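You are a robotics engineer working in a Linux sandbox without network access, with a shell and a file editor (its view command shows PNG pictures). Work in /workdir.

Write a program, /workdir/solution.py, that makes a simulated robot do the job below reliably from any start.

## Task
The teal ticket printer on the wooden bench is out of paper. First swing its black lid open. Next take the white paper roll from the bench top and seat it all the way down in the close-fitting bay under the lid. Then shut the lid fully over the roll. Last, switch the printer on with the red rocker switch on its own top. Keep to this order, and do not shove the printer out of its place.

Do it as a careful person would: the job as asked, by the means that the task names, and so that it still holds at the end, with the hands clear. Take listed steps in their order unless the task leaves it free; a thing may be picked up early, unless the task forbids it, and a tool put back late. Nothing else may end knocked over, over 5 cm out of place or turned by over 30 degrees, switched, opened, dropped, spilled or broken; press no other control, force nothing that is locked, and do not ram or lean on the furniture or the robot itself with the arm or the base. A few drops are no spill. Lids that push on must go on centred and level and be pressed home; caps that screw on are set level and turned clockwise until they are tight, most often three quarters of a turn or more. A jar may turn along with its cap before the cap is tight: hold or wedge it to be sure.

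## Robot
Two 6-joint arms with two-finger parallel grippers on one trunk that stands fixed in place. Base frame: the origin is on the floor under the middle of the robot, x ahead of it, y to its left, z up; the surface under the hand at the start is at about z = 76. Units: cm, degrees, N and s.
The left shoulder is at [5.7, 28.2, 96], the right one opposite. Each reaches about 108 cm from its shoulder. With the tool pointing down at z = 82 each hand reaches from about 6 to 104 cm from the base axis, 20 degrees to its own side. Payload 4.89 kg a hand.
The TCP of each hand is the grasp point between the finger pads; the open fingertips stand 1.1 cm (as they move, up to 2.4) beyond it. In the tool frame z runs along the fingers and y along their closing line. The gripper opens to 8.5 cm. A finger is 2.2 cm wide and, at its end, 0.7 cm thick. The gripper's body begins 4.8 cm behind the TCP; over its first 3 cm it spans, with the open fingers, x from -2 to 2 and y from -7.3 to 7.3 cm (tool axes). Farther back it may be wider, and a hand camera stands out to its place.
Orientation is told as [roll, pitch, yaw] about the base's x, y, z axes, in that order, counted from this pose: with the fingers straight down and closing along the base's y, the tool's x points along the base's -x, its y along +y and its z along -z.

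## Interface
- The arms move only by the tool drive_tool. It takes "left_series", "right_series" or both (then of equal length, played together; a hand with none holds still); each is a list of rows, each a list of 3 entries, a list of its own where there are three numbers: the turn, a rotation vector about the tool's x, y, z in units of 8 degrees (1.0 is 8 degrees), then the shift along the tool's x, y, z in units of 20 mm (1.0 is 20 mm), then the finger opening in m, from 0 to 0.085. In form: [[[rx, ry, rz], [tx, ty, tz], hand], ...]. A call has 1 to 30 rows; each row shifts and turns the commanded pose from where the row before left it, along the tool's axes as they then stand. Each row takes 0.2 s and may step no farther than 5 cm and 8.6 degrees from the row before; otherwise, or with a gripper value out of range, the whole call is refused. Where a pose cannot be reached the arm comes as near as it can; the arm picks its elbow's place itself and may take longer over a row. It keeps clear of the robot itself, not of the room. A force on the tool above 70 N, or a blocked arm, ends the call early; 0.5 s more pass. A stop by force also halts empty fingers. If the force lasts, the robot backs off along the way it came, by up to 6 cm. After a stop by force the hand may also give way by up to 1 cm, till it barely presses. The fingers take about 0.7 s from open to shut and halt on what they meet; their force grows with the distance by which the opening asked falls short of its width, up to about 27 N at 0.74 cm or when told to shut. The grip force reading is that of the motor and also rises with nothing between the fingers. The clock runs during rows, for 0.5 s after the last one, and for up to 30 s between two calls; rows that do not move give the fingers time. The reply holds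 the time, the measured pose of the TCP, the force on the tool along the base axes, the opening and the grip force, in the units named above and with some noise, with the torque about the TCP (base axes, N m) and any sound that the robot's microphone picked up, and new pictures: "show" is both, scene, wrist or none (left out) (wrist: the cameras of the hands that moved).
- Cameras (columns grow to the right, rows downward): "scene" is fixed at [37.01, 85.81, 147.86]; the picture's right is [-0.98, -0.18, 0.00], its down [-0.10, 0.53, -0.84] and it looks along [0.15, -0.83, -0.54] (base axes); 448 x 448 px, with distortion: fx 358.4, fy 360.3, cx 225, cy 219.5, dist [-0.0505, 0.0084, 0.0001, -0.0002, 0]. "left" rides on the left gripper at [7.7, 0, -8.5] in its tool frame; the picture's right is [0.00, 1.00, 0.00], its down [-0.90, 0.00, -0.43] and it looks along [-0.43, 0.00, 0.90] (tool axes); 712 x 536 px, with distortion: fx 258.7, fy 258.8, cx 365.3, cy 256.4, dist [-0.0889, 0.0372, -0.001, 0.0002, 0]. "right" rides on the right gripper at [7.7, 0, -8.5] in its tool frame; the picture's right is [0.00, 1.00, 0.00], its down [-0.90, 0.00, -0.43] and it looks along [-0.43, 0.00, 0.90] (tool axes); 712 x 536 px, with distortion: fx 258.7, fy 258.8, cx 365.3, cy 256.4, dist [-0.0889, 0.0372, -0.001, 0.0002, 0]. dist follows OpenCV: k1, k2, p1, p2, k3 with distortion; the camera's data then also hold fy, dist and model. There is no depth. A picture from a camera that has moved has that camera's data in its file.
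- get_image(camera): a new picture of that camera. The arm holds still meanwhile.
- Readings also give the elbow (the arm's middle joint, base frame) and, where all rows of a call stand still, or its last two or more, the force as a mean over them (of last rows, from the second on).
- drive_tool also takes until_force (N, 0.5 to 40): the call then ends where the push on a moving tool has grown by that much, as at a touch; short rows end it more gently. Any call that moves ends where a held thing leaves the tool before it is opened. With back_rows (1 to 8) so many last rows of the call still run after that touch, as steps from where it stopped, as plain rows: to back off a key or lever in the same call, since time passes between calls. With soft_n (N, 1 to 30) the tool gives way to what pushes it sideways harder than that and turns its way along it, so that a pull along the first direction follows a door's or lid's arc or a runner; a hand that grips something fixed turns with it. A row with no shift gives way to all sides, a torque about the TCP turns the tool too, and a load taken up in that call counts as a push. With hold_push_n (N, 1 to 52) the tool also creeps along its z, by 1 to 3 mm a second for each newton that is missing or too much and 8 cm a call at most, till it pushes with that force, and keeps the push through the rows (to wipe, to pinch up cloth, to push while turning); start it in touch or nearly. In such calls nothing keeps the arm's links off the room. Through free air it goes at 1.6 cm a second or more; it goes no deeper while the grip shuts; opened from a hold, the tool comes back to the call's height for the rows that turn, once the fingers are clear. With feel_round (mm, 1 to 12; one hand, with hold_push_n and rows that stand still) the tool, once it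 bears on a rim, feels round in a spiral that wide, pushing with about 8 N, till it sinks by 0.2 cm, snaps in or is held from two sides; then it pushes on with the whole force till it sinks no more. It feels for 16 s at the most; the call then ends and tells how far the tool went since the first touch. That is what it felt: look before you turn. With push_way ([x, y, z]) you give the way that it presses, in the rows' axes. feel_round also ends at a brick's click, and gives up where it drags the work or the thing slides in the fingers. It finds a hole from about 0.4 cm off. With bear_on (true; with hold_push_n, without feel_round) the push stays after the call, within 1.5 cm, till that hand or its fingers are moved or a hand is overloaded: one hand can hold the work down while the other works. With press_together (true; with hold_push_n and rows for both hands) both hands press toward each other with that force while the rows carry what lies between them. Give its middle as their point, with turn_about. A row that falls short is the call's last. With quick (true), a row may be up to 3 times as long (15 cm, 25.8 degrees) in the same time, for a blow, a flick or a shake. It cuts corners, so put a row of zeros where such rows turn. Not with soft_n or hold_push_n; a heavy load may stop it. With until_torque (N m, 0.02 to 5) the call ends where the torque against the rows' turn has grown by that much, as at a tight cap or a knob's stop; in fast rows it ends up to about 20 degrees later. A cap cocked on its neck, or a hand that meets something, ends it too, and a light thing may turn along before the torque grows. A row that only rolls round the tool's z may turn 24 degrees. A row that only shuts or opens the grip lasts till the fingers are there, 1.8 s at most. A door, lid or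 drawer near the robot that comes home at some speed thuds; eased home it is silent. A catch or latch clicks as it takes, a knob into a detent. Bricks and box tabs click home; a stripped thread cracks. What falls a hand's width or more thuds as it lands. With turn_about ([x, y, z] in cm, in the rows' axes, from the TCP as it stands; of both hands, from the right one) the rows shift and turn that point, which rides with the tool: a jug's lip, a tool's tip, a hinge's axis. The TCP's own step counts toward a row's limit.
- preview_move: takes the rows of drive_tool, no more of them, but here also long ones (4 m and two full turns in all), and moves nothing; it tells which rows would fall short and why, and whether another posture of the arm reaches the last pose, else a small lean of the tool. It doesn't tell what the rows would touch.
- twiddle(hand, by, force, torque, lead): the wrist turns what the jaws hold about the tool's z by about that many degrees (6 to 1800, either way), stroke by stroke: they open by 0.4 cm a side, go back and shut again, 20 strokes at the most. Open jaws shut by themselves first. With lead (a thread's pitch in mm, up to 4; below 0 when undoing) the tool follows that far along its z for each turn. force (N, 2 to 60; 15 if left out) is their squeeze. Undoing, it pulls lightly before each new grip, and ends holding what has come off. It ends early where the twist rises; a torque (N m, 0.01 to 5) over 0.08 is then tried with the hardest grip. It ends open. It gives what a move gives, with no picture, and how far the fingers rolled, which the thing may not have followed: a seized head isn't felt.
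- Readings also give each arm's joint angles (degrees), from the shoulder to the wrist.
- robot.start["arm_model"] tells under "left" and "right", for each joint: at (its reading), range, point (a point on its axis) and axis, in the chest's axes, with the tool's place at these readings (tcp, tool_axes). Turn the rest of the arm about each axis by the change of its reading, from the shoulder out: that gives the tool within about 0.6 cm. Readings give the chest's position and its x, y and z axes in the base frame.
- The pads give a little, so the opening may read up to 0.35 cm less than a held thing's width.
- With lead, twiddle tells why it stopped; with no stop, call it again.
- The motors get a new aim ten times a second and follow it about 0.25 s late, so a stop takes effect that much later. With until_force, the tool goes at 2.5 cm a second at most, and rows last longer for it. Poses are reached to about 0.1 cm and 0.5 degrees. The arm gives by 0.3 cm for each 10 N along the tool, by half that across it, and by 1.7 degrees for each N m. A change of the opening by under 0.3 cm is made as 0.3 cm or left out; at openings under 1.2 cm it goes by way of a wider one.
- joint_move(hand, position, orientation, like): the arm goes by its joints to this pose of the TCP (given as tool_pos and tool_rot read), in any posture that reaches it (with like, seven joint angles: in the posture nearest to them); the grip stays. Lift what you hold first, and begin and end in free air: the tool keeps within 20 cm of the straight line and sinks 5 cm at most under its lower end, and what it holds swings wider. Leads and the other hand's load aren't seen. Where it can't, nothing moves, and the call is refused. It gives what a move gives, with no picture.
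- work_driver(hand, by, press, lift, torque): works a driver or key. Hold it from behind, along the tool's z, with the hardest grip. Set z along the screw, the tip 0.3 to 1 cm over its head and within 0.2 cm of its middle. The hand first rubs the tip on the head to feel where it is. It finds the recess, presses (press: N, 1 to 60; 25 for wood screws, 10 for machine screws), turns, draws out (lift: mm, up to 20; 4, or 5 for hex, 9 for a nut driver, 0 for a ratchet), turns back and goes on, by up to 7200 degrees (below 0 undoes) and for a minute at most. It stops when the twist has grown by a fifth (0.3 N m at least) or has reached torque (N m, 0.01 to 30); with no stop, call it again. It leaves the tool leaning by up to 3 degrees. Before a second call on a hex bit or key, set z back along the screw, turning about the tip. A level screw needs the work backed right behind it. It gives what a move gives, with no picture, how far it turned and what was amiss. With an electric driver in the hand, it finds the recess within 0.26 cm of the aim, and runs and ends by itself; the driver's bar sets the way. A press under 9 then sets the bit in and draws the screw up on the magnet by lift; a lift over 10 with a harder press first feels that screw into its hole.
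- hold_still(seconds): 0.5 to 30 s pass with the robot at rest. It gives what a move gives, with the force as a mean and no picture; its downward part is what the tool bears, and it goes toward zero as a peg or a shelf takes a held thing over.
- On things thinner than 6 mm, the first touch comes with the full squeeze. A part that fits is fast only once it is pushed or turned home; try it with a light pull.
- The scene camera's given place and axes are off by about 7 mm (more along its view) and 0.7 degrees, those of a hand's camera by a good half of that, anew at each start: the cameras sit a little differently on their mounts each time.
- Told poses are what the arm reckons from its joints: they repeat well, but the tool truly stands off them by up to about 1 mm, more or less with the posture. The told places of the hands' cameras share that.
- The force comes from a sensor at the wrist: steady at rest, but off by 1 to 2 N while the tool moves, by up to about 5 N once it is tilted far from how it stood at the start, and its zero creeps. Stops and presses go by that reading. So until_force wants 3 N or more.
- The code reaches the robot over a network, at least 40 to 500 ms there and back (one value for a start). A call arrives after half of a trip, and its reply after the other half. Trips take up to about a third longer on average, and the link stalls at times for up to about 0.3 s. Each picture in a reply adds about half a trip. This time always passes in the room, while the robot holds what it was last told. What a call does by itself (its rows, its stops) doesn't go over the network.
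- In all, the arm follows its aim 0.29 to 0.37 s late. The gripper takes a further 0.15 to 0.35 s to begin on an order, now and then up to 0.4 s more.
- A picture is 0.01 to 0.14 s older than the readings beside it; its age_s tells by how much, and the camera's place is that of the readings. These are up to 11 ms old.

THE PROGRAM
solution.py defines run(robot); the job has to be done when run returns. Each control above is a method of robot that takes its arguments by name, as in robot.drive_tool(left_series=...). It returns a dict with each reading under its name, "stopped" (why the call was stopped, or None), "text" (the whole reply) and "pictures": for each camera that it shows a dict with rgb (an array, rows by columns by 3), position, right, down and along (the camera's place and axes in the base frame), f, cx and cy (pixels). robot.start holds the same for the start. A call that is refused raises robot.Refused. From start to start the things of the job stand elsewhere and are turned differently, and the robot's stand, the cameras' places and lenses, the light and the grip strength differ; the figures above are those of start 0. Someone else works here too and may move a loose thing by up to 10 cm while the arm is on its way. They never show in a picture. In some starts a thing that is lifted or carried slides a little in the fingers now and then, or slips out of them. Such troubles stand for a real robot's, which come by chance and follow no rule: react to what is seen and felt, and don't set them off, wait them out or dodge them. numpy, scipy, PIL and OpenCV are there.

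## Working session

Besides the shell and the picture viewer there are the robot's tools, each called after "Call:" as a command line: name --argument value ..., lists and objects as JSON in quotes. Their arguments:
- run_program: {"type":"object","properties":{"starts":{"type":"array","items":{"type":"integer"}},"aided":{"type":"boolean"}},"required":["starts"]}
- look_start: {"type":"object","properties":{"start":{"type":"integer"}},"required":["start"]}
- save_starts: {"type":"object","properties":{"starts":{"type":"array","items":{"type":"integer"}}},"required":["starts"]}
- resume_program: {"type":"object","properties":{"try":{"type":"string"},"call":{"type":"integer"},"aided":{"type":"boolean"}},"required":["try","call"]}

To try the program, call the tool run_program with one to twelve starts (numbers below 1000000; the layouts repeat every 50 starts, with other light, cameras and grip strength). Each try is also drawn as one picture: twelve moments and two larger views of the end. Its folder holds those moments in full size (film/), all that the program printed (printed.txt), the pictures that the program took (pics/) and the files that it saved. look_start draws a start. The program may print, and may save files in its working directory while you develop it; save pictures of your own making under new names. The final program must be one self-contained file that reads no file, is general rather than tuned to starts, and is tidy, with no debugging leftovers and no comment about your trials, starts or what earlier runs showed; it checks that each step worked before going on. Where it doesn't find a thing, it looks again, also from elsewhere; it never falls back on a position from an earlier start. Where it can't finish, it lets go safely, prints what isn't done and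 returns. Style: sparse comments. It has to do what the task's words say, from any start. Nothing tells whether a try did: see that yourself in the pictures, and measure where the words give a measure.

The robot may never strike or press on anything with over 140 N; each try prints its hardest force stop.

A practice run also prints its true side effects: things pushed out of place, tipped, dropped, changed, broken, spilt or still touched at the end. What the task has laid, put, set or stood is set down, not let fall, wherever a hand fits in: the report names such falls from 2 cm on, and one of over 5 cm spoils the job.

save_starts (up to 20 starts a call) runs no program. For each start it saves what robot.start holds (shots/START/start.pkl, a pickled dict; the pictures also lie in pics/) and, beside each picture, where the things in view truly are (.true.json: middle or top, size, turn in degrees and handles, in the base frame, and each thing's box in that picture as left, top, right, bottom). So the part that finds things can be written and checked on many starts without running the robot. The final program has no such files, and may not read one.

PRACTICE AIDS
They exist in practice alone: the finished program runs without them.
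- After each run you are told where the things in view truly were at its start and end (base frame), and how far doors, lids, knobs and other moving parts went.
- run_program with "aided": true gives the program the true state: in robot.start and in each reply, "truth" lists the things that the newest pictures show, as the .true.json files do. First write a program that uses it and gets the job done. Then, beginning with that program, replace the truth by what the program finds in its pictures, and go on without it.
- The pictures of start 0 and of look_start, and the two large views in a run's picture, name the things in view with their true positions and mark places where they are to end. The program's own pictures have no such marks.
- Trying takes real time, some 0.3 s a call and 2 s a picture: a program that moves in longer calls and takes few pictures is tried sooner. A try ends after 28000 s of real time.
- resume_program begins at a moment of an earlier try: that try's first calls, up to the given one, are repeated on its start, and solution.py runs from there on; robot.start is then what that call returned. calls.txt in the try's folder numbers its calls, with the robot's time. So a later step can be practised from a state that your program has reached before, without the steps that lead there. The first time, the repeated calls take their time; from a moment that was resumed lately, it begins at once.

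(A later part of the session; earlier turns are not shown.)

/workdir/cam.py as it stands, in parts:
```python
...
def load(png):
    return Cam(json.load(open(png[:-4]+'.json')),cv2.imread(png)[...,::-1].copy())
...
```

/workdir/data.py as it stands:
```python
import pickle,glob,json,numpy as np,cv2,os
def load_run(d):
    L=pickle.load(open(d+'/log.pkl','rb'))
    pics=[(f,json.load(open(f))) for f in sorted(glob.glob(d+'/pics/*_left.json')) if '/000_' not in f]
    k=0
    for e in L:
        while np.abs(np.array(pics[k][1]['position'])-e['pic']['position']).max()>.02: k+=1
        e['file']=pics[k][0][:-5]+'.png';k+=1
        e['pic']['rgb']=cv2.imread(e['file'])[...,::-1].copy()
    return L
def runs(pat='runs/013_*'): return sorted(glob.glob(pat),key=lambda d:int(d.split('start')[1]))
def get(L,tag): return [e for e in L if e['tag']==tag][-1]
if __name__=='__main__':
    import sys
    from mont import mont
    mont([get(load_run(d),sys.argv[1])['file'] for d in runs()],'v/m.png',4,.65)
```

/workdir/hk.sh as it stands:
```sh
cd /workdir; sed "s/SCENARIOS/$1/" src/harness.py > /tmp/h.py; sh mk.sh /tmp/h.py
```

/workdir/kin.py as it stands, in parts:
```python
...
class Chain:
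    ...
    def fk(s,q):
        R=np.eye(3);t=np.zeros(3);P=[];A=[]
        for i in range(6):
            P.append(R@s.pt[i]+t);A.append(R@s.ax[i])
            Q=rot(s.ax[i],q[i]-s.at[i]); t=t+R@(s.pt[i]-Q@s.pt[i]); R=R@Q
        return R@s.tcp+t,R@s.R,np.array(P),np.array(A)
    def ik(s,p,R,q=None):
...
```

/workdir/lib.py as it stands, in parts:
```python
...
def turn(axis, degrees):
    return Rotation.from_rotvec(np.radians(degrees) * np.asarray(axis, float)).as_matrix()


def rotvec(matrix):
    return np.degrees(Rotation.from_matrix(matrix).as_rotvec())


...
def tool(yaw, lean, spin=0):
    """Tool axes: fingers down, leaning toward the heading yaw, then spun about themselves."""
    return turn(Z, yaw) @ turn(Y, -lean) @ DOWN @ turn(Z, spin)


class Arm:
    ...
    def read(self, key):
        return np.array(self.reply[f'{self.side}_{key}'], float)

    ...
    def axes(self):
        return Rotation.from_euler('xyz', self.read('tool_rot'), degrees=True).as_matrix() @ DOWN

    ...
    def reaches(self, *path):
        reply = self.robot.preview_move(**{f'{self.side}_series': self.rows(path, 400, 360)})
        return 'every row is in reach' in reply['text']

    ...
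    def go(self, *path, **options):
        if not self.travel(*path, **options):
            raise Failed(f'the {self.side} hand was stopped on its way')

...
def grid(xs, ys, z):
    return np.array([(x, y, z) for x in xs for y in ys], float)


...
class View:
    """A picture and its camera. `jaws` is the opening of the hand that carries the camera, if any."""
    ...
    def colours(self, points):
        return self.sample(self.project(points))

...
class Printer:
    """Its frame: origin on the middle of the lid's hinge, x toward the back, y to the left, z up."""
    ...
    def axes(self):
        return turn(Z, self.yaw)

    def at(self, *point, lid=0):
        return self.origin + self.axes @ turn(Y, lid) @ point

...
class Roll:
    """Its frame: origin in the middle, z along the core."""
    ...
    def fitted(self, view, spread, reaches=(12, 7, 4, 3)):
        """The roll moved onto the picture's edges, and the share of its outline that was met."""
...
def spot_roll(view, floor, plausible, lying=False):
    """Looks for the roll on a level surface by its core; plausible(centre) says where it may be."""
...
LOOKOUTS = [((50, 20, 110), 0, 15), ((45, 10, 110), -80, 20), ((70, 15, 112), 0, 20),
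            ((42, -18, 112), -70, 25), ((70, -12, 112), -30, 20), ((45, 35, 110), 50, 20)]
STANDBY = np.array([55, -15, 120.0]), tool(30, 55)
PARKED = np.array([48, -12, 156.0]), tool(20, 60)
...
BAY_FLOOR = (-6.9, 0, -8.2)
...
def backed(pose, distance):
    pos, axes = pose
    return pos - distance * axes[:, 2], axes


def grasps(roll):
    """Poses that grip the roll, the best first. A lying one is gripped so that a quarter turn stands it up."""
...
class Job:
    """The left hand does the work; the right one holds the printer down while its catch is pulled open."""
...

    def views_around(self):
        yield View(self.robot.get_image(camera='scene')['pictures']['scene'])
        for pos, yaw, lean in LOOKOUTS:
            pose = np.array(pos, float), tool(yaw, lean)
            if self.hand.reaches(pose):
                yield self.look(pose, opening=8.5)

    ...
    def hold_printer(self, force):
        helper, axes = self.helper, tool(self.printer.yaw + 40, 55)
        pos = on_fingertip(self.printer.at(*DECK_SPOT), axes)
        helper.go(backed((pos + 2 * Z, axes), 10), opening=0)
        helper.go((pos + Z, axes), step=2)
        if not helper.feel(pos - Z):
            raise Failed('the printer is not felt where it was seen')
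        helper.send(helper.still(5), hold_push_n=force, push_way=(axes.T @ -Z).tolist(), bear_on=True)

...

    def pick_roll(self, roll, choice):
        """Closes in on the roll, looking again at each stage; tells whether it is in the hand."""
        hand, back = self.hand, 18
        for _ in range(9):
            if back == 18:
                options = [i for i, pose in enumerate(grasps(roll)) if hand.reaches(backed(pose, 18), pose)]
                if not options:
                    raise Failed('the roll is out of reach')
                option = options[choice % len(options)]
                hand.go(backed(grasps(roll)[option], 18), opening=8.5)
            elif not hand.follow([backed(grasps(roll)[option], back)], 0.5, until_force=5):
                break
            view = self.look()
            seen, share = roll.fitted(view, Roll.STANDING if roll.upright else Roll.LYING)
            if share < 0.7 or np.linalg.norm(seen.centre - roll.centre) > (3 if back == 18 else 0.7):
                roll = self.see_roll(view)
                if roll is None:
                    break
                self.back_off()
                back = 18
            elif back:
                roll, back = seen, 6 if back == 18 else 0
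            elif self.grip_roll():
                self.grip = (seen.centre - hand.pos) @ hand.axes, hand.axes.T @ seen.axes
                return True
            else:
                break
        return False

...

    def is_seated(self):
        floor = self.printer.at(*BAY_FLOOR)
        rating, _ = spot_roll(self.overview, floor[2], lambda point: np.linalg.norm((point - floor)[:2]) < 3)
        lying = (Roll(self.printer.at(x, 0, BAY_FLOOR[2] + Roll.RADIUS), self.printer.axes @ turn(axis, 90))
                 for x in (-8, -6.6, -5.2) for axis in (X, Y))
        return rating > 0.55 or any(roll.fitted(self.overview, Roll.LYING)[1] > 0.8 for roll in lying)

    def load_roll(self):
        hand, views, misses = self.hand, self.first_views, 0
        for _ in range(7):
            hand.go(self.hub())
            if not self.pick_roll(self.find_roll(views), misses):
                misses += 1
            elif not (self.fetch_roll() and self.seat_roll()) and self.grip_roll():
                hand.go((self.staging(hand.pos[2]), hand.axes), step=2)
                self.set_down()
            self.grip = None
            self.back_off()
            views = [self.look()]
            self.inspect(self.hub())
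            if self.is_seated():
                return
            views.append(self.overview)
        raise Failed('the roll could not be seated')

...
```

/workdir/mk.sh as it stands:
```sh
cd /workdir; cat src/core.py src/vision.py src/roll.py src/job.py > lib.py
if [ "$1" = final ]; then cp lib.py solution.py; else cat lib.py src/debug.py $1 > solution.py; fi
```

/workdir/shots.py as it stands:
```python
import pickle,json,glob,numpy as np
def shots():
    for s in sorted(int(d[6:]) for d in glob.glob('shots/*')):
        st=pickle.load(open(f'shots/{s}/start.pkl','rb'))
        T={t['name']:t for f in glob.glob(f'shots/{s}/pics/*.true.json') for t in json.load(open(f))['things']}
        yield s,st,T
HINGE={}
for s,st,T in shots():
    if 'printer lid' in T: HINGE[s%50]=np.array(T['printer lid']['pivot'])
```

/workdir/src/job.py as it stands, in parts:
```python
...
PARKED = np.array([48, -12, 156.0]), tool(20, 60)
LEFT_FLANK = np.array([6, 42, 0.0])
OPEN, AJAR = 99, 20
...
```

```bash
cd /workdir && cat > t_arms.py <<'E'
from lib import *
from kin import Chain
from shots import *
from scipy.spatial.distance import cdist
def body(C,q):
    t,R,P,A=C.fk(q);seg=lambda a,b,r,n=8:[(*p,r) for p in np.linspace(a,b,n)]
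    el=P[2]+A[1]*((P[1]-P[2])@A[1]);w3=t-24.2*R[:,2]
    return np.array(seg(P[1],el,6.5)+seg(el,P[2],6.5,3)+seg(P[2],P[3],5.5)+seg(P[3],P[4],6,3)+seg(P[4],w3,6,3)+seg(w3+5*R[:,2]*-1,t-8*R[:,2],5)+seg(t+R@[0,-5,-6],t+R@[0,5,-6],2.8,3)+seg(t+R@[0,-4,0],t+R@[0,4,0],2,3)+[(*(t+R@[7.7,0,-8.5]),3.5)])
def gap(a,b): return (cdist(a[:,:3],b[:,:3])-a[:,3:]-b[:,3]).min()
def walk(C,q,goal,n=8):
    p,R=C.fk(q)[:2];w=rotvec(R.T@goal[1]);out=[]
    for f in np.linspace(0,1,n+1)[1:]:
        q,e=C.ik(p+f*(goal[0]-p),R@turn(w,f),q);out.append(q)
    return out,e
if __name__=='__main__':
    import sys
    st=pickle.load(open('shots/77/start.pkl','rb'));L,R=Chain(st,'left'),Chain(st,'right')
    qs=walk(R,R.at,STANDBY)[0][-1]
    for name,pk in dict(now=PARKED,a=(np.array([40,-45,150.]),tool(0,40)),b=(np.array([35,-60,135.]),tool(-20,15)),c=(np.array([25,-70,135.]),tool(-40,10)),d=(np.array([50,-45,150.]),tool(0,55))).items():
        path,e=walk(R,qs,pk);B=body(R,path[-1]);print(name,'err',round(e,2),path[-1].round(),'lowest',min((lambda b:(b[8:,2]-b[8:,3]).min())(body(R,q)) for q in path).round())
        hub=np.array([80,12,98.4]),tool(-75,15);qh=q=walk(L,L.at,hub)[0][-1];o=[]
        for pos,yaw,lean in LOOKOUTS:
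            P,e=walk(L,q,(np.array(pos,float),tool(yaw,lean)));q=P[-1];o.append(round(min(gap(body(L,x),B) for x in P)))
        print('  lookouts',o);o=[]
        for c in [(25,5),(25,-20),(25,-42),(25,-52),(38,-20),(38,-42),(38,-52),(51,-20),(51,-38),(58,-40)]:
            g=grasps(Roll([*c,79.4]))[0];P,e=walk(L,qh,backed(g,18));P2,e=walk(L,P[-1],g,3);o.append(f'{c}:{min(gap(body(L,x),B) for x in P+P2):.0f}'+('!' if e>.1 else ''))
        print('  rolls',*o)
    worst=[]
    for s,st,T in shots():
        if s%50 not in HINGE: continue
        L,R=Chain(st,'left'),Chain(st,'right');pr=Printer(HINGE[s%50],15);B=body(R,R.at);path=walk(R,R.at,STANDBY,4)[0];S=body(R,path[-1]);q=L.at;g0=g1=99
        for pose in[(pr.at(-17,0,11),tool(15,10)),(pr.at(-10,-3,9),tool(-75,15)),(pr.at(-18,0,11),tool(15,15,180)),(pr.at(-15,0,18),tool(15,25,180))]:
            P,e=walk(L,q,pose,4);q=P[-1];g0=min(g0,*(gap(body(L,x),B) for x in P));g1=min(g1,*(gap(body(L,x),S) for x in P))
        worst.append((g0,g1,min(gap(body(L,L.at),body(R,x)) for x in path),gap(body(L,L.at),B)))
    print('right at start / at standby / on its way / both at start',np.min(worst,0).round(1))
E
python t_arms.py
```

```text
now err 0.0 [ 21. -12.  68. 116.  91.   0.] lowest 119.0
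  lookouts [27, 27, 24, 9, 10, 14]
  rolls (25, 5):30 (25, -20):13 (25, -42):7 (25, -52):7 (38, -20):23 (38, -42):17 (38, -52):17 (51, -20):23 (51, -38):21 (58, -40):22
a err 0.01 [-55. -28.  67.  64.  58. -48.] lowest 119.0
  lookouts [32, 35, 31, 17, 20, 26]
  rolls (25, 5):30 (25, -20):8 (25, -42):-6 (25, -52):-8 (38, -20):12 (38, -42):3 (38, -52):1 (51, -20):20 (51, -38):14 (58, -40):17
b err 0.01 [-63. -25.  81.  67.  80. -42.] lowest 118.0
  lookouts [34, 35, 33, 15, 18, 28]
  rolls (25, 5):31 (25, -20):9 (25, -42):-7 (25, -52):-10 (38, -20):13 (38, -42):3 (38, -52):0 (51, -20):21 (51, -38):13 (58, -40):17
c err 0.01 [-85. -22.  77.  63.  83. -44.] lowest 118.0
  lookouts [38, 36, 37, 13, 16, 30]
  rolls (25, 5):36 (25, -20):13 (25, -42):-6 (25, -52):-11 (38, -20):15 (38, -42):2 (38, -52):-2 (51, -20):20 (51, -38):11 (58, -40):15
d err 0.0 [-40. -26.  81. 103.  58. -26.] lowest 119.0
  lookouts [35, 37, 34, 20, 23, 30]
  rolls (25, 5):29 (25, -20):7 (25, -42):-4 (25, -52):-6 (38, -20):12 (38, -42):4 (38, -52):4 (51, -20):22 (51, -38):15 (58, -40):19
right at start / at standby / on its way / both at start [12.1 13.3 17.5 16.9]
```

```bash
cd /workdir && python - <<'E'
s=open('src/job.py').read()
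s=s.replace("""    def views_around(self):
""","""    def views_around(self):
        self.helper.go(PARKED)
""")
s=s.replace("helper.go(backed((pos + 2 * Z, axes), 10), opening=0)","helper.go(STANDBY, backed((pos + 2 * Z, axes), 10), opening=0)")
a=s.index("    def is_seated(self):");b=s.index("    def load_roll")
s=s[:a]+'''    def is_seated(self):
        """Whether the bay holds something white with the roll's outline at the height of its floor."""
        printer, view = self.printer, self.overview
        inside = view.colours(printer.origin + grid(range(-10, -2), (-1.5, 0, 1.5), -1.6) @ printer.axes.T)
        deck = view.colours(printer.origin + grid((-17, -13), (-1, 0, 1, 2), -0.6) @ printer.axes.T)
        if np.mean(inside.min(1) > 1.1 * np.median(deck[:, 1])) < 0.25:
            return False
        floor = printer.at(*BAY_FLOOR)
        rating, _ = spot_roll(view, floor[2], lambda point: np.linalg.norm((point - floor)[:2]) < 3.5)
        lying = (Roll(printer.at(x, 0, BAY_FLOOR[2] + Roll.RADIUS), printer.axes @ turn(axis, 90))
                 for x in (-8, -6.6, -5.2) for axis in (X, Y))
        return rating > 0.55 or any(roll.fitted(view, Roll.LYING)[1] > 0.8 for roll in lying)

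'''+s[b:]
s=s.replace("""                options = [i for i, pose in enumerate(grasps(roll)) if hand.reaches(backed(pose, 18), pose)]
""","""                options = [i for i, pose in enumerate(grasps(roll)) if self.can_grasp(pose)]
""").replace("""    def pick_roll(self""","""    def can_grasp(self, pose):
        wrist, _ = backed(pose, 40)
        return (wrist[0] > 20 or wrist[1] > -15 and wrist[0] > 10) and self.hand.reaches(backed(pose, 18), pose)

    def pick_roll(self""")
open('src/job.py','w').write(s)
E
sh mk.sh; cat > t_arms2.py <<'E'
from t_arms import *
st=pickle.load(open('shots/77/start.pkl','rb'));L,R=Chain(st,'left'),Chain(st,'right')
B=body(R,walk(R,R.at,PARKED)[0][-1]);qh=walk(L,L.at,(np.array([80,12,98.4]),tool(-75,15)))[0][-1]
for c in [(22,8),(22,-10),(22,-25),(22,-42),(25,-52),(30,-30),(32,-45),(45,-50),(60,-45)]:
    o=[]
    for ro in [Roll([*c,79.4])]+[Roll([*c,79.2],turn(Z,h)@turn(Y,90)) for h in(0,45,90,135)]:
        for g in grasps(ro):
            w=backed(g,40)[0];P,e=walk(L,qh,backed(g,18),5);P2,e2=walk(L,P[-1],g,2)
            o.append('.' if max(e,e2)>.1 else f'{min(gap(body(L,x),B) for x in P+P2):.0f}@{w[0]:.0f},{w[1]:.0f}')
        o.append('|')
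    print(c,*o)
E
python t_arms2.py; python -c "
from lib import *
from data import *
from shots import HINGE
o=[]
for d in runs('runs/01[3-6]_*'):
    s=int(d.split('start')[1]);j=Job.__new__(Job);j.printer=Printer(HINGE[s%50],15)
    for e in load_run(d):
        if (e['tag'].startswith('inspect') or e['tag'].startswith('front')) and e['truth']['printer lid']['now']>50:
            j.overview=View(e['pic'],8.5);o.append((bool(j.is_seated()),e['truth'].get('ticket roll',{'centre':[0]})['centre'][0]>80))
import collections;print(collections.Counter(o))"
```

```text
(22, 8) 32@15,24 29@7,17 35@25,25 . 29@-3,22 36@27,36 | 33@52,8 23@-8,8 | 2@1,-13 35@43,29 | 12@22,-22 . | 27@43,-13 . |
(22, -10) 17@17,6 14@8,1 21@27,6 19@14,17 15@-1,8 22@31,17 | 20@52,-10 5@-8,-10 | -10@1,-31 21@43,11 | 7@22,-40 20@22,20 | 18@43,-31 17@1,11 |
(22, -25) 8@18,-8 4@9,-14 12@28,-9 10@15,3 4@1,-6 14@33,2 | 14@52,-25 -8@-8,-25 | . 14@43,-4 | . 12@22,5 | . 5@1,-4 |
(22, -42) 5@19,-25 -1@10,-30 10@29,-26 4@17,-14 -5@2,-22 12@34,-16 | . -9@-8,-42 | . 16@43,-21 | . 8@22,-12 | . -6@1,-21 |
(25, -52) 7@22,-35 -0@13,-40 13@32,-36 6@19,-24 -8@4,-32 15@36,-26 | . . | . 20@46,-31 | . 9@25,-22 | . -8@4,-31 |
(30, -30) 13@25,-14 9@16,-20 17@35,-14 13@21,-3 4@7,-13 19@38,-3 | . -11@0,-30 | . 21@51,-9 | . 18@30,-0 | . 6@9,-9 |
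(32, -45) 12@27,-29 6@19,-34 18@37,-29 12@24,-18 -2@10,-27 20@41,-18 | . -7@2,-45 | . 25@53,-24 | . 17@32,-15 | . 1@11,-24 |
(45, -50) 21@38,-34 16@30,-41 22@49,-33 19@34,-24 5@21,-35 25@51,-22 | . . | . . | . 25@45,-20 | . 9@24,-29 |
(60, -45) . . . 26@45,-21 16@34,-34 29@62,-16 | . . | . . | . 30@60,-15 | . 23@39,-24 |
Counter({(False, False): 46, (True, True): 30})
```

```bash
cd /workdir && python - <<'E'
s=open('src/job.py').read()
s=s.replace("return (wrist[0] > 20 or wrist[1] > -15 and wrist[0] > 10) and self.hand.reaches(backed(pose, 18), pose)","return np.linalg.norm(wrist[:2] - PARKED_SHOULDER) > 22 and self.hand.reaches(backed(pose, 18), pose)")
s=s.replace("LEFT_FLANK =","PARKED_SHOULDER = np.array([0, -33.0])\nLEFT_FLANK =")
open('src/job.py','w').write(s)
E
sh hk.sh lay
```

```text
(no output)
```

Call:
run_program --starts '[77,80,105]' --aided true

```text
start 77: the program ran to its end; ended at 101 s after 66 calls; force stops 0; side effects: none; picture: runs/020_start77/film.png
truly, at the start (base frame, cm): printer lid middle [93.8, 9.6, 85.4], turned to -0.0 degrees (shut 0.0, open 100.0); ticket roll middle [39.1, -29.7, 79.4], turned 70.0 degrees; printer switch middle [84.0, 11.1, 85.0], turned to 9.0 degrees (shut 9.0, open -9.0); stock card middle [57.5, -25.0, 76.0], turned -87.0 degrees; ink pad middle [70.0, -18.0, 76.8], turned -90.0 degrees; rubber stamp middle [72.0, -29.5, 79.9], turned 0.0 degrees
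truly, at the end (base frame, cm): printer lid middle [100.7, 11.5, 91.5], turned to 98.1 degrees (shut 0.0, open 100.0); ticket roll middle [54.5, -4.4, 79.4], turned 102.0 degrees; printer switch middle [84.1, 11.1, 85.0], turned to 9.0 degrees (shut 9.0, open -9.0); ink pad middle [70.0, -18.0, 76.8], turned -90.0 degrees; stock card middle [57.5, -25.0, 76.0], turned -87.0 degrees; print key middle [85.9, 4.3, 84.9], slid to -0.0 (shut 0.0, open 0.2); turntable switch middle [81.9, -18.0, 78.8], turned to 9.0 degrees (shut 9.0, open -9.0); rubber stamp middle [72.0, -29.5, 79.9], turned 0.0 degrees; ticket printer middle [89.7, 8.5, 80.4], turned -75.0 degrees; turntable plate middle [95.0, -18.0, 80.0], turned to -0.0 degrees (shut 0.0, open 360.0); display turntable middle [92.5, -18.0, 77.7], turned -90.0 degrees
truly, parts that move: printer lid turns from 0 (shut) to 100 (open) degrees: -0 at the start, -0 to 99.2 on the way, 98.1 at the end; printer switch turns from 9 (shut) to -9 (open) degrees: 9 at the start, 9 to 9 on the way, 9 at the end; print key slides from 0 (shut) to 2 (open) mm: -0 at the start, -0 to -0 on the way, -0 at the end; turntable switch turns from 9 (shut) to -9 (open) degrees: 9 at the start, 9 to 9 on the way, 9 at the end; turntable plate turns from 0 (shut) to 360 (open) degrees: -0 at the start, -0 to -0 on the way, -0 at the end; price checker switch turns from 9 (shut) to -9 (open) degrees: 9 at the start, 9 to 9 on the way, 9 at the end
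Stopped: a pose is out of the left arm's reach. Not done: seat the roll, shut the lid, switch the printer on.

start 80: the program ran to its end; ended at 151 s after 116 calls; force stops 0; side effects: none; picture: runs/020_start80/film.png
truly, at the start (base frame, cm): printer lid middle [88.8, 19.6, 85.4], turned to -0.0 degrees (shut 0.0, open 100.0); ticket roll middle [34.6, -23.5, 79.4], turned -33.0 degrees; printer switch middle [79.0, 21.1, 85.0], turned to 9.0 degrees (shut 9.0, open -9.0); print key middle [80.9, 14.4, 84.9], slid to -0.0 (shut 0.0, open 0.2); rubber stamp middle [67.0, -19.5, 79.9], turned 0.0 degrees; stock card middle [52.5, -15.0, 76.0], turned -87.0 degrees; ink pad middle [65.0, -8.0, 76.8], turned -90.0 degrees; ticket printer middle [84.6, 18.5, 80.4], turned -75.0 degrees; turntable switch middle [76.9, -8.0, 78.8], turned to 9.0 degrees (shut 9.0, open -9.0)
truly, at the end (base frame, cm): printer lid middle [95.8, 21.5, 91.5], turned to 99.1 degrees (shut 0.0, open 100.0); ticket roll middle [40.2, 6.5, 79.2], turned -35.0 degrees; printer switch middle [79.1, 21.1, 85.0], turned to 9.0 degrees (shut 9.0, open -9.0)
truly, parts that move: printer lid turns from 0 (shut) to 100 (open) degrees: -0 at the start, -0 to 99.2 on the way, 99.1 at the end; printer switch turns from 9 (shut) to -9 (open) degrees: 9 at the start, 9 to 9 on the way, 9 at the end; print key slides from 0 (shut) to 2 (open) mm: -0 at the start, -0 to -0 on the way, -0 at the end; turntable switch turns from 9 (shut) to -9 (open) degrees: 9 at the start, 9 to 9 on the way, 9 at the end; turntable plate turns from 0 (shut) to 360 (open) degrees: -0 at the start, -0 to -0 on the way, -0 at the end; price checker switch turns from 9 (shut) to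 -9 (open) degrees: 9 at the start, 9 to 9 on the way, 9 at the end
Stopped: the roll was not found. Not done: seat the roll, shut the lid, switch the printer on.

start 105: the program ran to its end; ended at 109 s after 77 calls; force stops 0; side effects: none; picture: runs/020_start105/film.png
truly, at the start (base frame, cm): printer lid middle [88.8, 9.6, 85.4], turned to -0.0 degrees (shut 0.0, open 100.0); ticket roll middle [31.5, -12.8, 79.4], turned -114.0 degrees; printer switch middle [79.0, 11.1, 85.0], turned to 9.0 degrees (shut 9.0, open -9.0); stock card middle [52.5, -25.0, 76.0], turned -87.0 degrees; ink pad middle [65.0, -18.0, 76.8], turned -90.0 degrees; rubber stamp middle [67.0, -29.5, 79.9], turned 0.0 degrees; turntable switch middle [76.9, -18.0, 78.8], turned to 9.0 degrees (shut 9.0, open -9.0)
truly, at the end (base frame, cm): printer lid middle [95.8, 11.4, 91.5], turned to 98.9 degrees (shut 0.0, open 100.0); ticket roll middle [47.5, -4.9, 79.2], turned -158.0 degrees; printer switch middle [79.1, 11.1, 85.0], turned to 9.0 degrees (shut 9.0, open -9.0); ink pad middle [65.0, -18.0, 76.8], turned -90.0 degrees; stock card middle [52.5, -25.0, 76.0], turned -87.0 degrees; rubber stamp middle [67.0, -29.5, 79.9], turned 0.0 degrees; turntable switch middle [76.9, -18.0, 78.8], turned to 9.0 degrees (shut 9.0, open -9.0); print key middle [80.9, 4.3, 84.9], slid to -0.0 (shut 0.0, open 0.2); ticket printer middle [84.7, 8.4, 80.4], turned -75.0 degrees; display turntable middle [87.5, -18.0, 77.7], turned -90.0 degrees; turntable plate middle [90.0, -18.0, 80.0], turned to -0.0 degrees (shut 0.0, open 360.0)
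truly, parts that move: printer lid turns from 0 (shut) to 100 (open) degrees: -0 at the start, -0 to 99 on the way, 98.9 at the end; printer switch turns from 9 (shut) to -9 (open) degrees: 9 at the start, 9 to 9 on the way, 9 at the end; turntable switch turns from 9 (shut) to -9 (open) degrees: 9 at the start, 9 to 9 on the way, 9 at the end; print key slides from 0 (shut) to 2 (open) mm: -0 at the start, -0 to -0 on the way, -0 at the end; turntable plate turns from 0 (shut) to 360 (open) degrees: -0 at the start, -0 to -0 on the way, -0 at the end; price checker switch turns from 9 (shut) to -9 (open) degrees: 9 at the start, 9 to 9 on the way, 9 at the end
Stopped: a pose is out of the left arm's reach. Not done: seat the roll, shut the lid, switch the printer on.
```

```bash
cd /workdir && wc -l src/*.py && cat src/core.py && cat src/job.py
```

```text
  122 src/core.py
   56 src/debug.py
   35 src/harness.py
  413 src/job.py
  102 src/job0.py
  108 src/roll.py
   15 src/t1.py
  264 src/vision.py
 1115 total
import itertools

import cv2
import numpy as np
from scipy.spatial.transform import Rotation

X, Y, Z = np.eye(3)
DOWN = np.diag([-1.0, 1.0, -1.0])


class Failed(Exception):
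    pass


def turn(axis, degrees):
    return Rotation.from_rotvec(np.radians(degrees) * np.asarray(axis, float)).as_matrix()


def rotvec(matrix):
    return np.degrees(Rotation.from_matrix(matrix).as_rotvec())


def rating_of(found):
    return found[0]


def tool(yaw, lean, spin=0):
    """Tool axes: fingers down, leaning toward the heading yaw, then spun about themselves."""
    return turn(Z, yaw) @ turn(Y, -lean) @ DOWN @ turn(Z, spin)


class Arm:
    """One arm. Rows are relative, so the commanded pose is tracked as `aim`."""

    def __init__(self, robot, side):
        self.robot, self.side = robot, side
        self.reply = robot.start
        self.opening = 8.5
        self.aim = self.pose

    def read(self, key):
        return np.array(self.reply[f'{self.side}_{key}'], float)

    @property
    def pos(self):
        return self.read('tool_pos')

    @property
    def axes(self):
        return Rotation.from_euler('xyz', self.read('tool_rot'), degrees=True).as_matrix() @ DOWN

    @property
    def pose(self):
        return self.pos, self.axes

    @property
    def width(self):
        return float(self.read('grip_width'))

    def still(self, count):
        return [[[0, 0, 0], [0, 0, 0], self.opening / 100]] * count

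    def rows(self, path, step, angle):
        pos, axes = self.aim
        rows = []
        for goal, goal_axes in path:
            shift, spin = goal - pos, rotvec(axes.T @ goal_axes)
            n = int(np.ceil(max(np.linalg.norm(shift) / step, np.linalg.norm(spin) / angle, 1)))
            for _ in range(n):
                rows.append([(spin / n / 8).tolist(), (axes.T @ shift / n / 2).tolist(), self.opening / 100])
                axes = axes @ turn(spin, 1 / n)
            pos = goal
        return rows

    def reaches(self, *path):
        reply = self.robot.preview_move(**{f'{self.side}_series': self.rows(path, 400, 360)})
        return 'every row is in reach' in reply['text']

    def send(self, rows, **options):
        """Plays the rows; tells whether all of them ran."""
        for i in range(0, len(rows), 30):
            self.reply = self.robot.drive_tool(**{f'{self.side}_series': rows[i:i + 30]}, **options)
            if self.reply['stopped'] or 'out of reach' in self.reply['text']:
                self.aim = self.pose
                return False
            for spin, shift, _ in rows[i:i + 30]:
                pos, axes = self.aim
                self.aim = pos + 2 * axes @ shift, axes @ turn(spin, 8)
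        return True

    def travel(self, *path, step=4.0, opening=None):
        """A move through free air; tells whether the hand arrived."""
        if not self.reaches(*path):
            raise Failed(f'a pose is out of the {self.side} arm\'s reach')
        if opening is not None:
            self.opening = opening
        ran = self.send(self.rows(path, step, 7.5) + self.still(2))
        self.aim = self.pose
        goal, axes = path[-1]
        return ran and np.linalg.norm(goal - self.pos) < 1 and np.linalg.norm(rotvec(axes.T @ self.axes)) < 4

    def go(self, *path, **options):
        if not self.travel(*path, **options):
            raise Failed(f'the {self.side} hand was stopped on its way')

    def follow(self, path, step=1.0, **options):
        return self.send(self.rows(path, step, 4), **options)

    def nudge(self, shift, step=1.0, **options):
        return self.follow([(self.aim[0] + shift, self.aim[1])], step, **options)

    def feel(self, goal, force=4, step=0.3):
        """Creeps toward the goal; tells whether something was touched on the way."""
        return not self.nudge(goal - self.aim[0], step, until_force=force)

    def jaws(self, opening):
        self.opening = opening
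        self.send(self.still(4))
        return self.width

    def picture(self):
        return self.robot.get_image(camera=self.side)['pictures'][self.side]


LOOKOUTS = [((50, 20, 110), 0, 15), ((45, 10, 110), -80, 20), ((70, 15, 112), 0, 20),
            ((42, -18, 112), -70, 25), ((70, -12, 112), -30, 20), ((45, 35, 110), 50, 20)]
STANDBY = np.array([55, -15, 120.0]), tool(30, 55)
PARKED = np.array([48, -12, 156.0]), tool(20, 60)
PARKED_SHOULDER = np.array([0, -33.0])
LEFT_FLANK = np.array([6, 42, 0.0])
OPEN, AJAR = 99, 20
ROLL_LEAN = 25
LID_SPOT, DECK_SPOT, ON_SPOT = (-9.3, 0, 0.5), (-16.2, 0.4, -0.6), (-14.4, 4, 0)
BAY_FLOOR = (-6.9, 0, -8.2)


def bearing(vector):
    return np.degrees(np.arctan2(vector[1], vector[0]))


def on_fingertip(point, axes):
    """The TCP's place when the lowest corner of the shut fingers is on the point."""
    return point - axes @ [-1.1 * np.sign(axes[2, 0]), 0, 2.4]


def backed(pose, distance):
    pos, axes = pose
    return pos - distance * axes[:, 2], axes


def grasps(roll):
    """Poses that grip the roll, the best first. A lying one is gripped so that a quarter turn stands it up."""
    outward = bearing(roll.centre - LEFT_FLANK)
    if roll.upright:
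        return [(roll.centre + turn(Z, outward + swerve) @ [-0.3, 0, height], tool(outward + swerve, lean))
                for lean, height in ((ROLL_LEAN, 2.9), (45, 1.8)) for swerve in (0, 35, -35)]
    ends = sorted([roll.axes[:, 2], -roll.axes[:, 2]], key=lambda end: -end @ turn(Z, outward)[:, 0])
    return [(roll.centre + 1.5 * end + 0.2 * Z, tool(bearing(end), -45)) for end in ends]


class Job:
    """The left hand does the work; the right one holds the printer down while its catch is pulled open."""

    def __init__(self, robot):
        self.robot = robot
        self.hand, self.helper = Arm(robot, 'left'), Arm(robot, 'right')
        self.first_views = [View(picture, None if camera == 'scene' else 8.5)
                            for camera, picture in robot.start['pictures'].items()]
        self.mount = np.zeros(6)
        self.bench = 76.0
        self.lid = 0
        self.printer = self.overview = self.roll = self.grip = None

    # Looking

    def look(self, *path, **options):
        if path:
            self.hand.go(*path, **options)
        return View(self.hand.picture(), self.hand.width, self.mount)

    def views_around(self):
        self.helper.go(PARKED)
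        yield View(self.robot.get_image(camera='scene')['pictures']['scene'])
        for pos, yaw, lean in LOOKOUTS:
            pose = np.array(pos, float), tool(yaw, lean)
            if self.hand.reaches(pose):
                yield self.look(pose, opening=8.5)

    def facing(self, lean):
        return tool(self.printer.yaw, lean, 180)

    def sideways(self, lean):
        return tool(self.printer.yaw - 90, lean)

    def hub(self):
        """A pose over the printer from which the wrist can turn to all others."""
        return self.printer.at(-15, 0, 13), self.sideways(15)

    def find_printer(self):
        for view in itertools.chain(self.first_views, self.views_around()):
            rating, self.printer = spot_printer(view, self.bench)
            if rating > 0.3 and self.measure_printer():
                return
        raise Failed('the printer was not found')

    def measure_printer(self):
        front = self.printer.at(-17, 0, 11), tool(self.printer.yaw, 10)
        if not self.hand.reaches(front):
            return False
        views = [self.look(front)]
        rating, self.printer = spot_printer(views[0], self.bench)
        if rating < 0.3:
            return False
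        printer = self.printer
        views.append(self.look((printer.at(-10, -3, 9), self.sideways(15))))
        views.append(self.look((printer.at(-18, 0, 11), self.facing(15))))
        if printer.survey(views, 0.5)[1] < 0.6:
            self.hand.go(self.hub())
            return False
        printer.origin[2] += self.touch(LID_SPOT, self.facing(15))
        self.hand.nudge(3 * Z)
        self.bench = printer.origin[2] - Printer.HINGE_HEIGHT
        self.mount, _ = printer.survey(views, 0.01)
        return True

    def inspect(self, *path):
        """Looks down on the printer from in front, for its place and its lid's angle."""
        for _ in range(3):
            self.overview = view = self.look(*path, (self.printer.at(-15, 0, 18), self.facing(25)), opening=8.5)
            if self.printer.track(view, self.printer.lid_angle(view)[0]) > 0.75:
                self.lid, _ = self.printer.lid_angle(view)
                return
            rating, printer = max((spot_printer(view, self.bench, angle) for angle in (0, OPEN)), key=rating_of)
            if rating > 0.3:
                self.printer, path = printer, ()
        raise Failed('the printer is no longer seen')

    # Touching

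    def touch(self, spot, axes):
        """Feels for a spot on the printer with shut fingers; returns how much higher it is than expected."""
        hand, pos = self.hand, on_fingertip(self.printer.at(*spot), axes)
        hand.go((pos + 4 * Z, axes), opening=0)
        hand.go((pos + 1.2 * Z, axes), step=1.5)
        if not hand.feel(pos - 1.5 * Z, 3, 0.2):
            raise Failed('the printer is not felt where it was seen')
        return hand.pos[2] - pos[2]

    def press(self, spot, axes, home):
        """Presses a spot harder and harder, till a light touch finds that it stays down at the height `home`."""
        hand, pos = self.hand, on_fingertip(self.printer.at(*spot), axes)
        forces = [6, 9, 12, 16, 22, 28, 34, 40]
        while (height := self.touch(spot, axes)) > home and forces:
            while forces and hand.pos[2] > pos[2] + home:
                hand.nudge(-4 * Z, 0.2, until_force=forces.pop(0))
        hand.nudge(4 * Z, 2)
        return height <= home

    # The lid

    def pinch(self, angle, back=0.0, up=0.0):
        """The pose that holds the lid's tab at this angle of the lid."""
        axes = self.facing(np.interp(angle, [40, 97], [15, 45]))
        return self.printer.at(-11.55, 0, 1.8, lid=angle) - axes @ [-0.6 - up, 0, 1.64 + back], axes

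    def straddle_tab(self, angle):
        """Returns the lid's angle then: over a raised lid the fingers reach across its edge and draw it in."""
        hand = self.hand
        if angle < 60:
            hand.go(self.pinch(angle, 3), opening=6, step=2)
            hand.follow([self.pinch(angle)], 0.5, until_force=6)
            return angle
        beyond = min(angle + 3, 101)
        hand.go(self.pinch(beyond, 5, 0.9), opening=6)
        hand.follow([self.pinch(beyond, 0, 0.9)], 0.5, until_force=6)
        hand.follow([self.pinch(angle - 5)], 0.4, until_force=8)
        return angle - 5

    def grip_tab(self):
        return abs(self.hand.jaws(0) - 4) < 0.5

    def swing_lid(self, start, end):
        angles = np.linspace(start, end, int(abs(end - start) / 3.5) + 2)[1:]
        self.hand.follow([self.pinch(angle) for angle in angles], 1.2)

    def leave_tab(self):
        hand = self.hand
        hand.jaws(6)
        hand.go((hand.pos + hand.axes @ [0.7, 0, -2], hand.axes), backed(hand.pose, 6), step=1.5)

    def hold_printer(self, force):
        helper, axes = self.helper, tool(self.printer.yaw + 40, 55)
        pos = on_fingertip(self.printer.at(*DECK_SPOT), axes)
        helper.go(STANDBY, backed((pos + 2 * Z, axes), 10), opening=0)
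        helper.go((pos + Z, axes), step=2)
        if not helper.feel(pos - Z):
            raise Failed('the printer is not felt where it was seen')
        helper.send(helper.still(5), hold_push_n=force, push_way=(axes.T @ -Z).tolist(), bear_on=True)

    def release_printer(self):
        helper = self.helper
        helper.nudge(5 * Z, 2)
        helper.aim = helper.pose
        helper.go(backed(helper.pose, 15), STANDBY)

    def pull_catch(self):
        """Lifts the tab a degree at a time till the lid comes along. Returns its angle, or 0."""
        hand = self.hand
        for angle in range(1, 16):
            if not hand.follow([self.pinch(angle)]) or hand.width < 3.4:
                break
            if angle > 2 and hand.pos[2] > self.pinch(angle)[0][2] - 0.25:
                return angle
        return 0

    def open_lid(self):
        for push in (25, 35, 45, 45):
            latched = self.lid < AJAR
            angle = self.straddle_tab(0 if latched else self.lid)
            if latched:
                self.hold_printer(push)
            if self.grip_tab():
                angle = self.pull_catch() if latched else angle
                if angle:
                    self.swing_lid(angle, OPEN)
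            self.leave_tab()
            if latched:
                self.release_printer()
            self.inspect()
            if self.lid > OPEN - 7:
                self.helper.go(PARKED)
                return
        raise Failed('the lid does not open')

    def shut_lid(self):
        for _ in range(4):
            if self.lid > AJAR:
                angle = self.straddle_tab(self.lid)
                if self.grip_tab():
                    self.swing_lid(angle, 3.5)
                self.leave_tab()
            elif self.press(LID_SPOT, self.facing(15), 0.12):
                return
            self.inspect()
        raise Failed('the lid does not shut')

    # The roll

    def see_roll(self, view):
        """The roll standing or lying on the bench or standing on the printer, or None."""
        def on_printer(point):
            x, y, _ = self.printer.local(point)
            return -18 < x < 0 and abs(y) < 7

        def on_bench(point):
            return 5 < point[0] < 115 and abs(point[1]) < 80 and not on_printer(point)

        deck = self.printer.at(*DECK_SPOT)[2]
        for place in ((self.bench, on_bench), (deck, on_printer), (self.bench, on_bench, True)):
            rating, roll = spot_roll(view, *place)
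            if rating > 0.55:
                return roll
        return None

    def find_roll(self, views):
        for view in itertools.chain(views, self.views_around()):
            if roll := self.see_roll(view):
                return roll
        raise Failed('the roll was not found')

    def can_grasp(self, pose):
        wrist, _ = backed(pose, 40)
        return np.linalg.norm(wrist[:2] - PARKED_SHOULDER) > 22 and self.hand.reaches(backed(pose, 18), pose)

    def pick_roll(self, roll, choice):
        """Closes in on the roll, looking again at each stage; tells whether it is in the hand."""
        hand, back = self.hand, 18
        for _ in range(9):
            if back == 18:
                options = [i for i, pose in enumerate(grasps(roll)) if self.can_grasp(pose)]
                if not options:
                    raise Failed('the roll is out of reach')
                option = options[choice % len(options)]
                hand.go(backed(grasps(roll)[option], 18), opening=8.5)
            elif not hand.follow([backed(grasps(roll)[option], back)], 0.5, until_force=5):
                break
            view = self.look()
            seen, share = roll.fitted(view, Roll.STANDING if roll.upright else Roll.LYING)
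            if share < 0.7 or np.linalg.norm(seen.centre - roll.centre) > (3 if back == 18 else 0.7):
                roll = self.see_roll(view)
                if roll is None:
                    break
                self.back_off()
                back = 18
            elif back:
                roll, back = seen, 6 if back == 18 else 0
            elif self.grip_roll():
                self.grip = (seen.centre - hand.pos) @ hand.axes, hand.axes.T @ seen.axes
                return True
            else:
                break
        return False

    def grip_roll(self):
        return abs(self.hand.jaws(0) - 6.3) < 0.35

    def back_off(self):
        hand = self.hand
        hand.jaws(8.5)
        distance = (self.bench + 20 - hand.pos[2]) / -hand.axes[2, 2]
        if distance > 0:
            hand.go(backed(hand.pose, distance), step=2)

    def held_roll(self, view):
        """The roll as seen in the hand, or None, and how far it has slid."""
        hand, (offset, axes) = self.hand, self.grip
        gripped = hand.pos + hand.axes @ offset
        guesses = [Roll(gripped - slide * Z, hand.axes @ axes) for slide in (0, 0.7, 1.4, 2.1)]
        roll, share = max((guess.fitted(view, Roll.LOOSE) for guess in guesses), key=lambda fit: fit[1])
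        return roll if share > 0.6 else None, gripped[2] - roll.centre[2]

    def carry(self, *path, step):
        return self.hand.travel(*path, step=step) and self.hand.width > 5.5

    def staging(self, height):
        return np.r_[self.printer.at(-34, 0, 0)[:2], height]

    def fetch_roll(self):
        """Carries the roll low over the bench to the front of the printer, upright; tells whether it got there."""
        hand = self.hand
        lean = np.degrees(np.arctan2(-hand.axes[2, 0], -hand.axes[2, 2]))
        lying = lean < 0
        lifted = hand.pos + (5 if lying else 3.5) * Z
        return (self.carry((lifted, hand.axes), step=1)
                and self.carry((self.staging(lifted[2]), self.sideways(lean)), step=2.5)
                and (not lying or self.carry((hand.pos, self.sideways(lean + 90)), step=1)))

    def set_down(self):
        hand = self.hand
        hand.feel(hand.pos - 25 * Z, 5, 0.4)
        self.grip = None
        hand.jaws(6.9)

    def seat_roll(self):
        """Lowers the roll into the bay, if it still sits well in the hand; tells whether it was left there."""
        hand, printer, axes = self.hand, self.printer, self.sideways(ROLL_LEAN)
        roll, slide = self.held_roll(self.look())
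        if roll is None or slide > 1 or np.linalg.norm(rotvec(axes.T @ hand.axes)) > 3:
            return False
        over = printer.at(-6.9, 0.3, 8.5)
        if not self.carry((printer.at(-27, 0.3, 8.5), axes), (over, axes), step=2):
            return False
        view = self.look()
        printer.track(view, self.lid)
        roll, _ = self.held_roll(view)
        if roll is None:
            return False
        seat = printer.at(*BAY_FLOOR) + Roll.HALF * Z + hand.pos - roll.centre
        if not self.carry((np.r_[seat[:2], over[2]], axes), step=1):
            return False
        hand.feel(seat - Z, 6, 0.4)
        down = hand.pos[2] < seat[2] + 1.5
        if down:
            self.grip = None
            hand.jaws(6.9)
        hand.feel(np.r_[hand.pos[:2], over[2]], 8, 0.5)
        return down

    def is_seated(self):
        """Whether the bay holds something white with the roll's outline at the height of its floor."""
        printer, view = self.printer, self.overview
        inside = view.colours(printer.origin + grid(range(-10, -2), (-1.5, 0, 1.5), -1.6) @ printer.axes.T)
        deck = view.colours(printer.origin + grid((-17, -13), (-1, 0, 1, 2), -0.6) @ printer.axes.T)
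        if np.mean(inside.min(1) > 1.1 * np.median(deck[:, 1])) < 0.25:
            return False
        floor = printer.at(*BAY_FLOOR)
        rating, _ = spot_roll(view, floor[2], lambda point: np.linalg.norm((point - floor)[:2]) < 3.5)
        lying = (Roll(printer.at(x, 0, BAY_FLOOR[2] + Roll.RADIUS), printer.axes @ turn(axis, 90))
                 for x in (-8, -6.6, -5.2) for axis in (X, Y))
        return rating > 0.55 or any(roll.fitted(view, Roll.LYING)[1] > 0.8 for roll in lying)

    def load_roll(self):
        hand, views, misses = self.hand, self.first_views, 0
        for _ in range(7):
            hand.go(self.hub())
            if not self.pick_roll(self.find_roll(views), misses):
                misses += 1
            elif not (self.fetch_roll() and self.seat_roll()) and self.grip_roll():
                hand.go((self.staging(hand.pos[2]), hand.axes), step=2)
                self.set_down()
            self.grip = None
            self.back_off()
            views = [self.look()]
            self.inspect(self.hub())
            if self.is_seated():
                return
            views.append(self.overview)
        raise Failed('the roll could not be seated')

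    # The switch

    def switch_on(self):
        """The rocker is on when its far end stands less than 0.6 cm over the deck."""
        axes = self.facing(30)
        deck = self.touch(DECK_SPOT, axes)
        self.hand.nudge(2.5 * Z)
        if not self.press(ON_SPOT, axes, deck):
            raise Failed('the rocker does not stay on')
        self.inspect()
        if self.lid > AJAR:
            raise Failed('the lid has come open again')

    def let_go(self):
        if self.grip is not None:
            self.set_down()
        for arm in (self.hand, self.helper):
            arm.aim = arm.pose
            if arm.width > 1:
                arm.jaws(min(arm.width + 0.6, 8.5))
            if arm.pos[2] < self.bench + 30:
                arm.feel(arm.pos + 10 * Z, 10, 0.5)


def run(robot):
    job = Job(robot)
    steps = [('find the printer', job.find_printer), ('open the lid', job.open_lid), ('seat the roll', job.load_roll),
             ('shut the lid', job.shut_lid), ('switch the printer on', job.switch_on)]
    for i, (_, step) in enumerate(steps):
        try:
            step()
        except (Failed, robot.Refused) as trouble:
            print(f'Stopped: {trouble}. Not done: {", ".join(name for name, _ in steps[i:])}.')
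            job.let_go()
            return
    print('The roll is seated, the lid shut and the printer on.')
```

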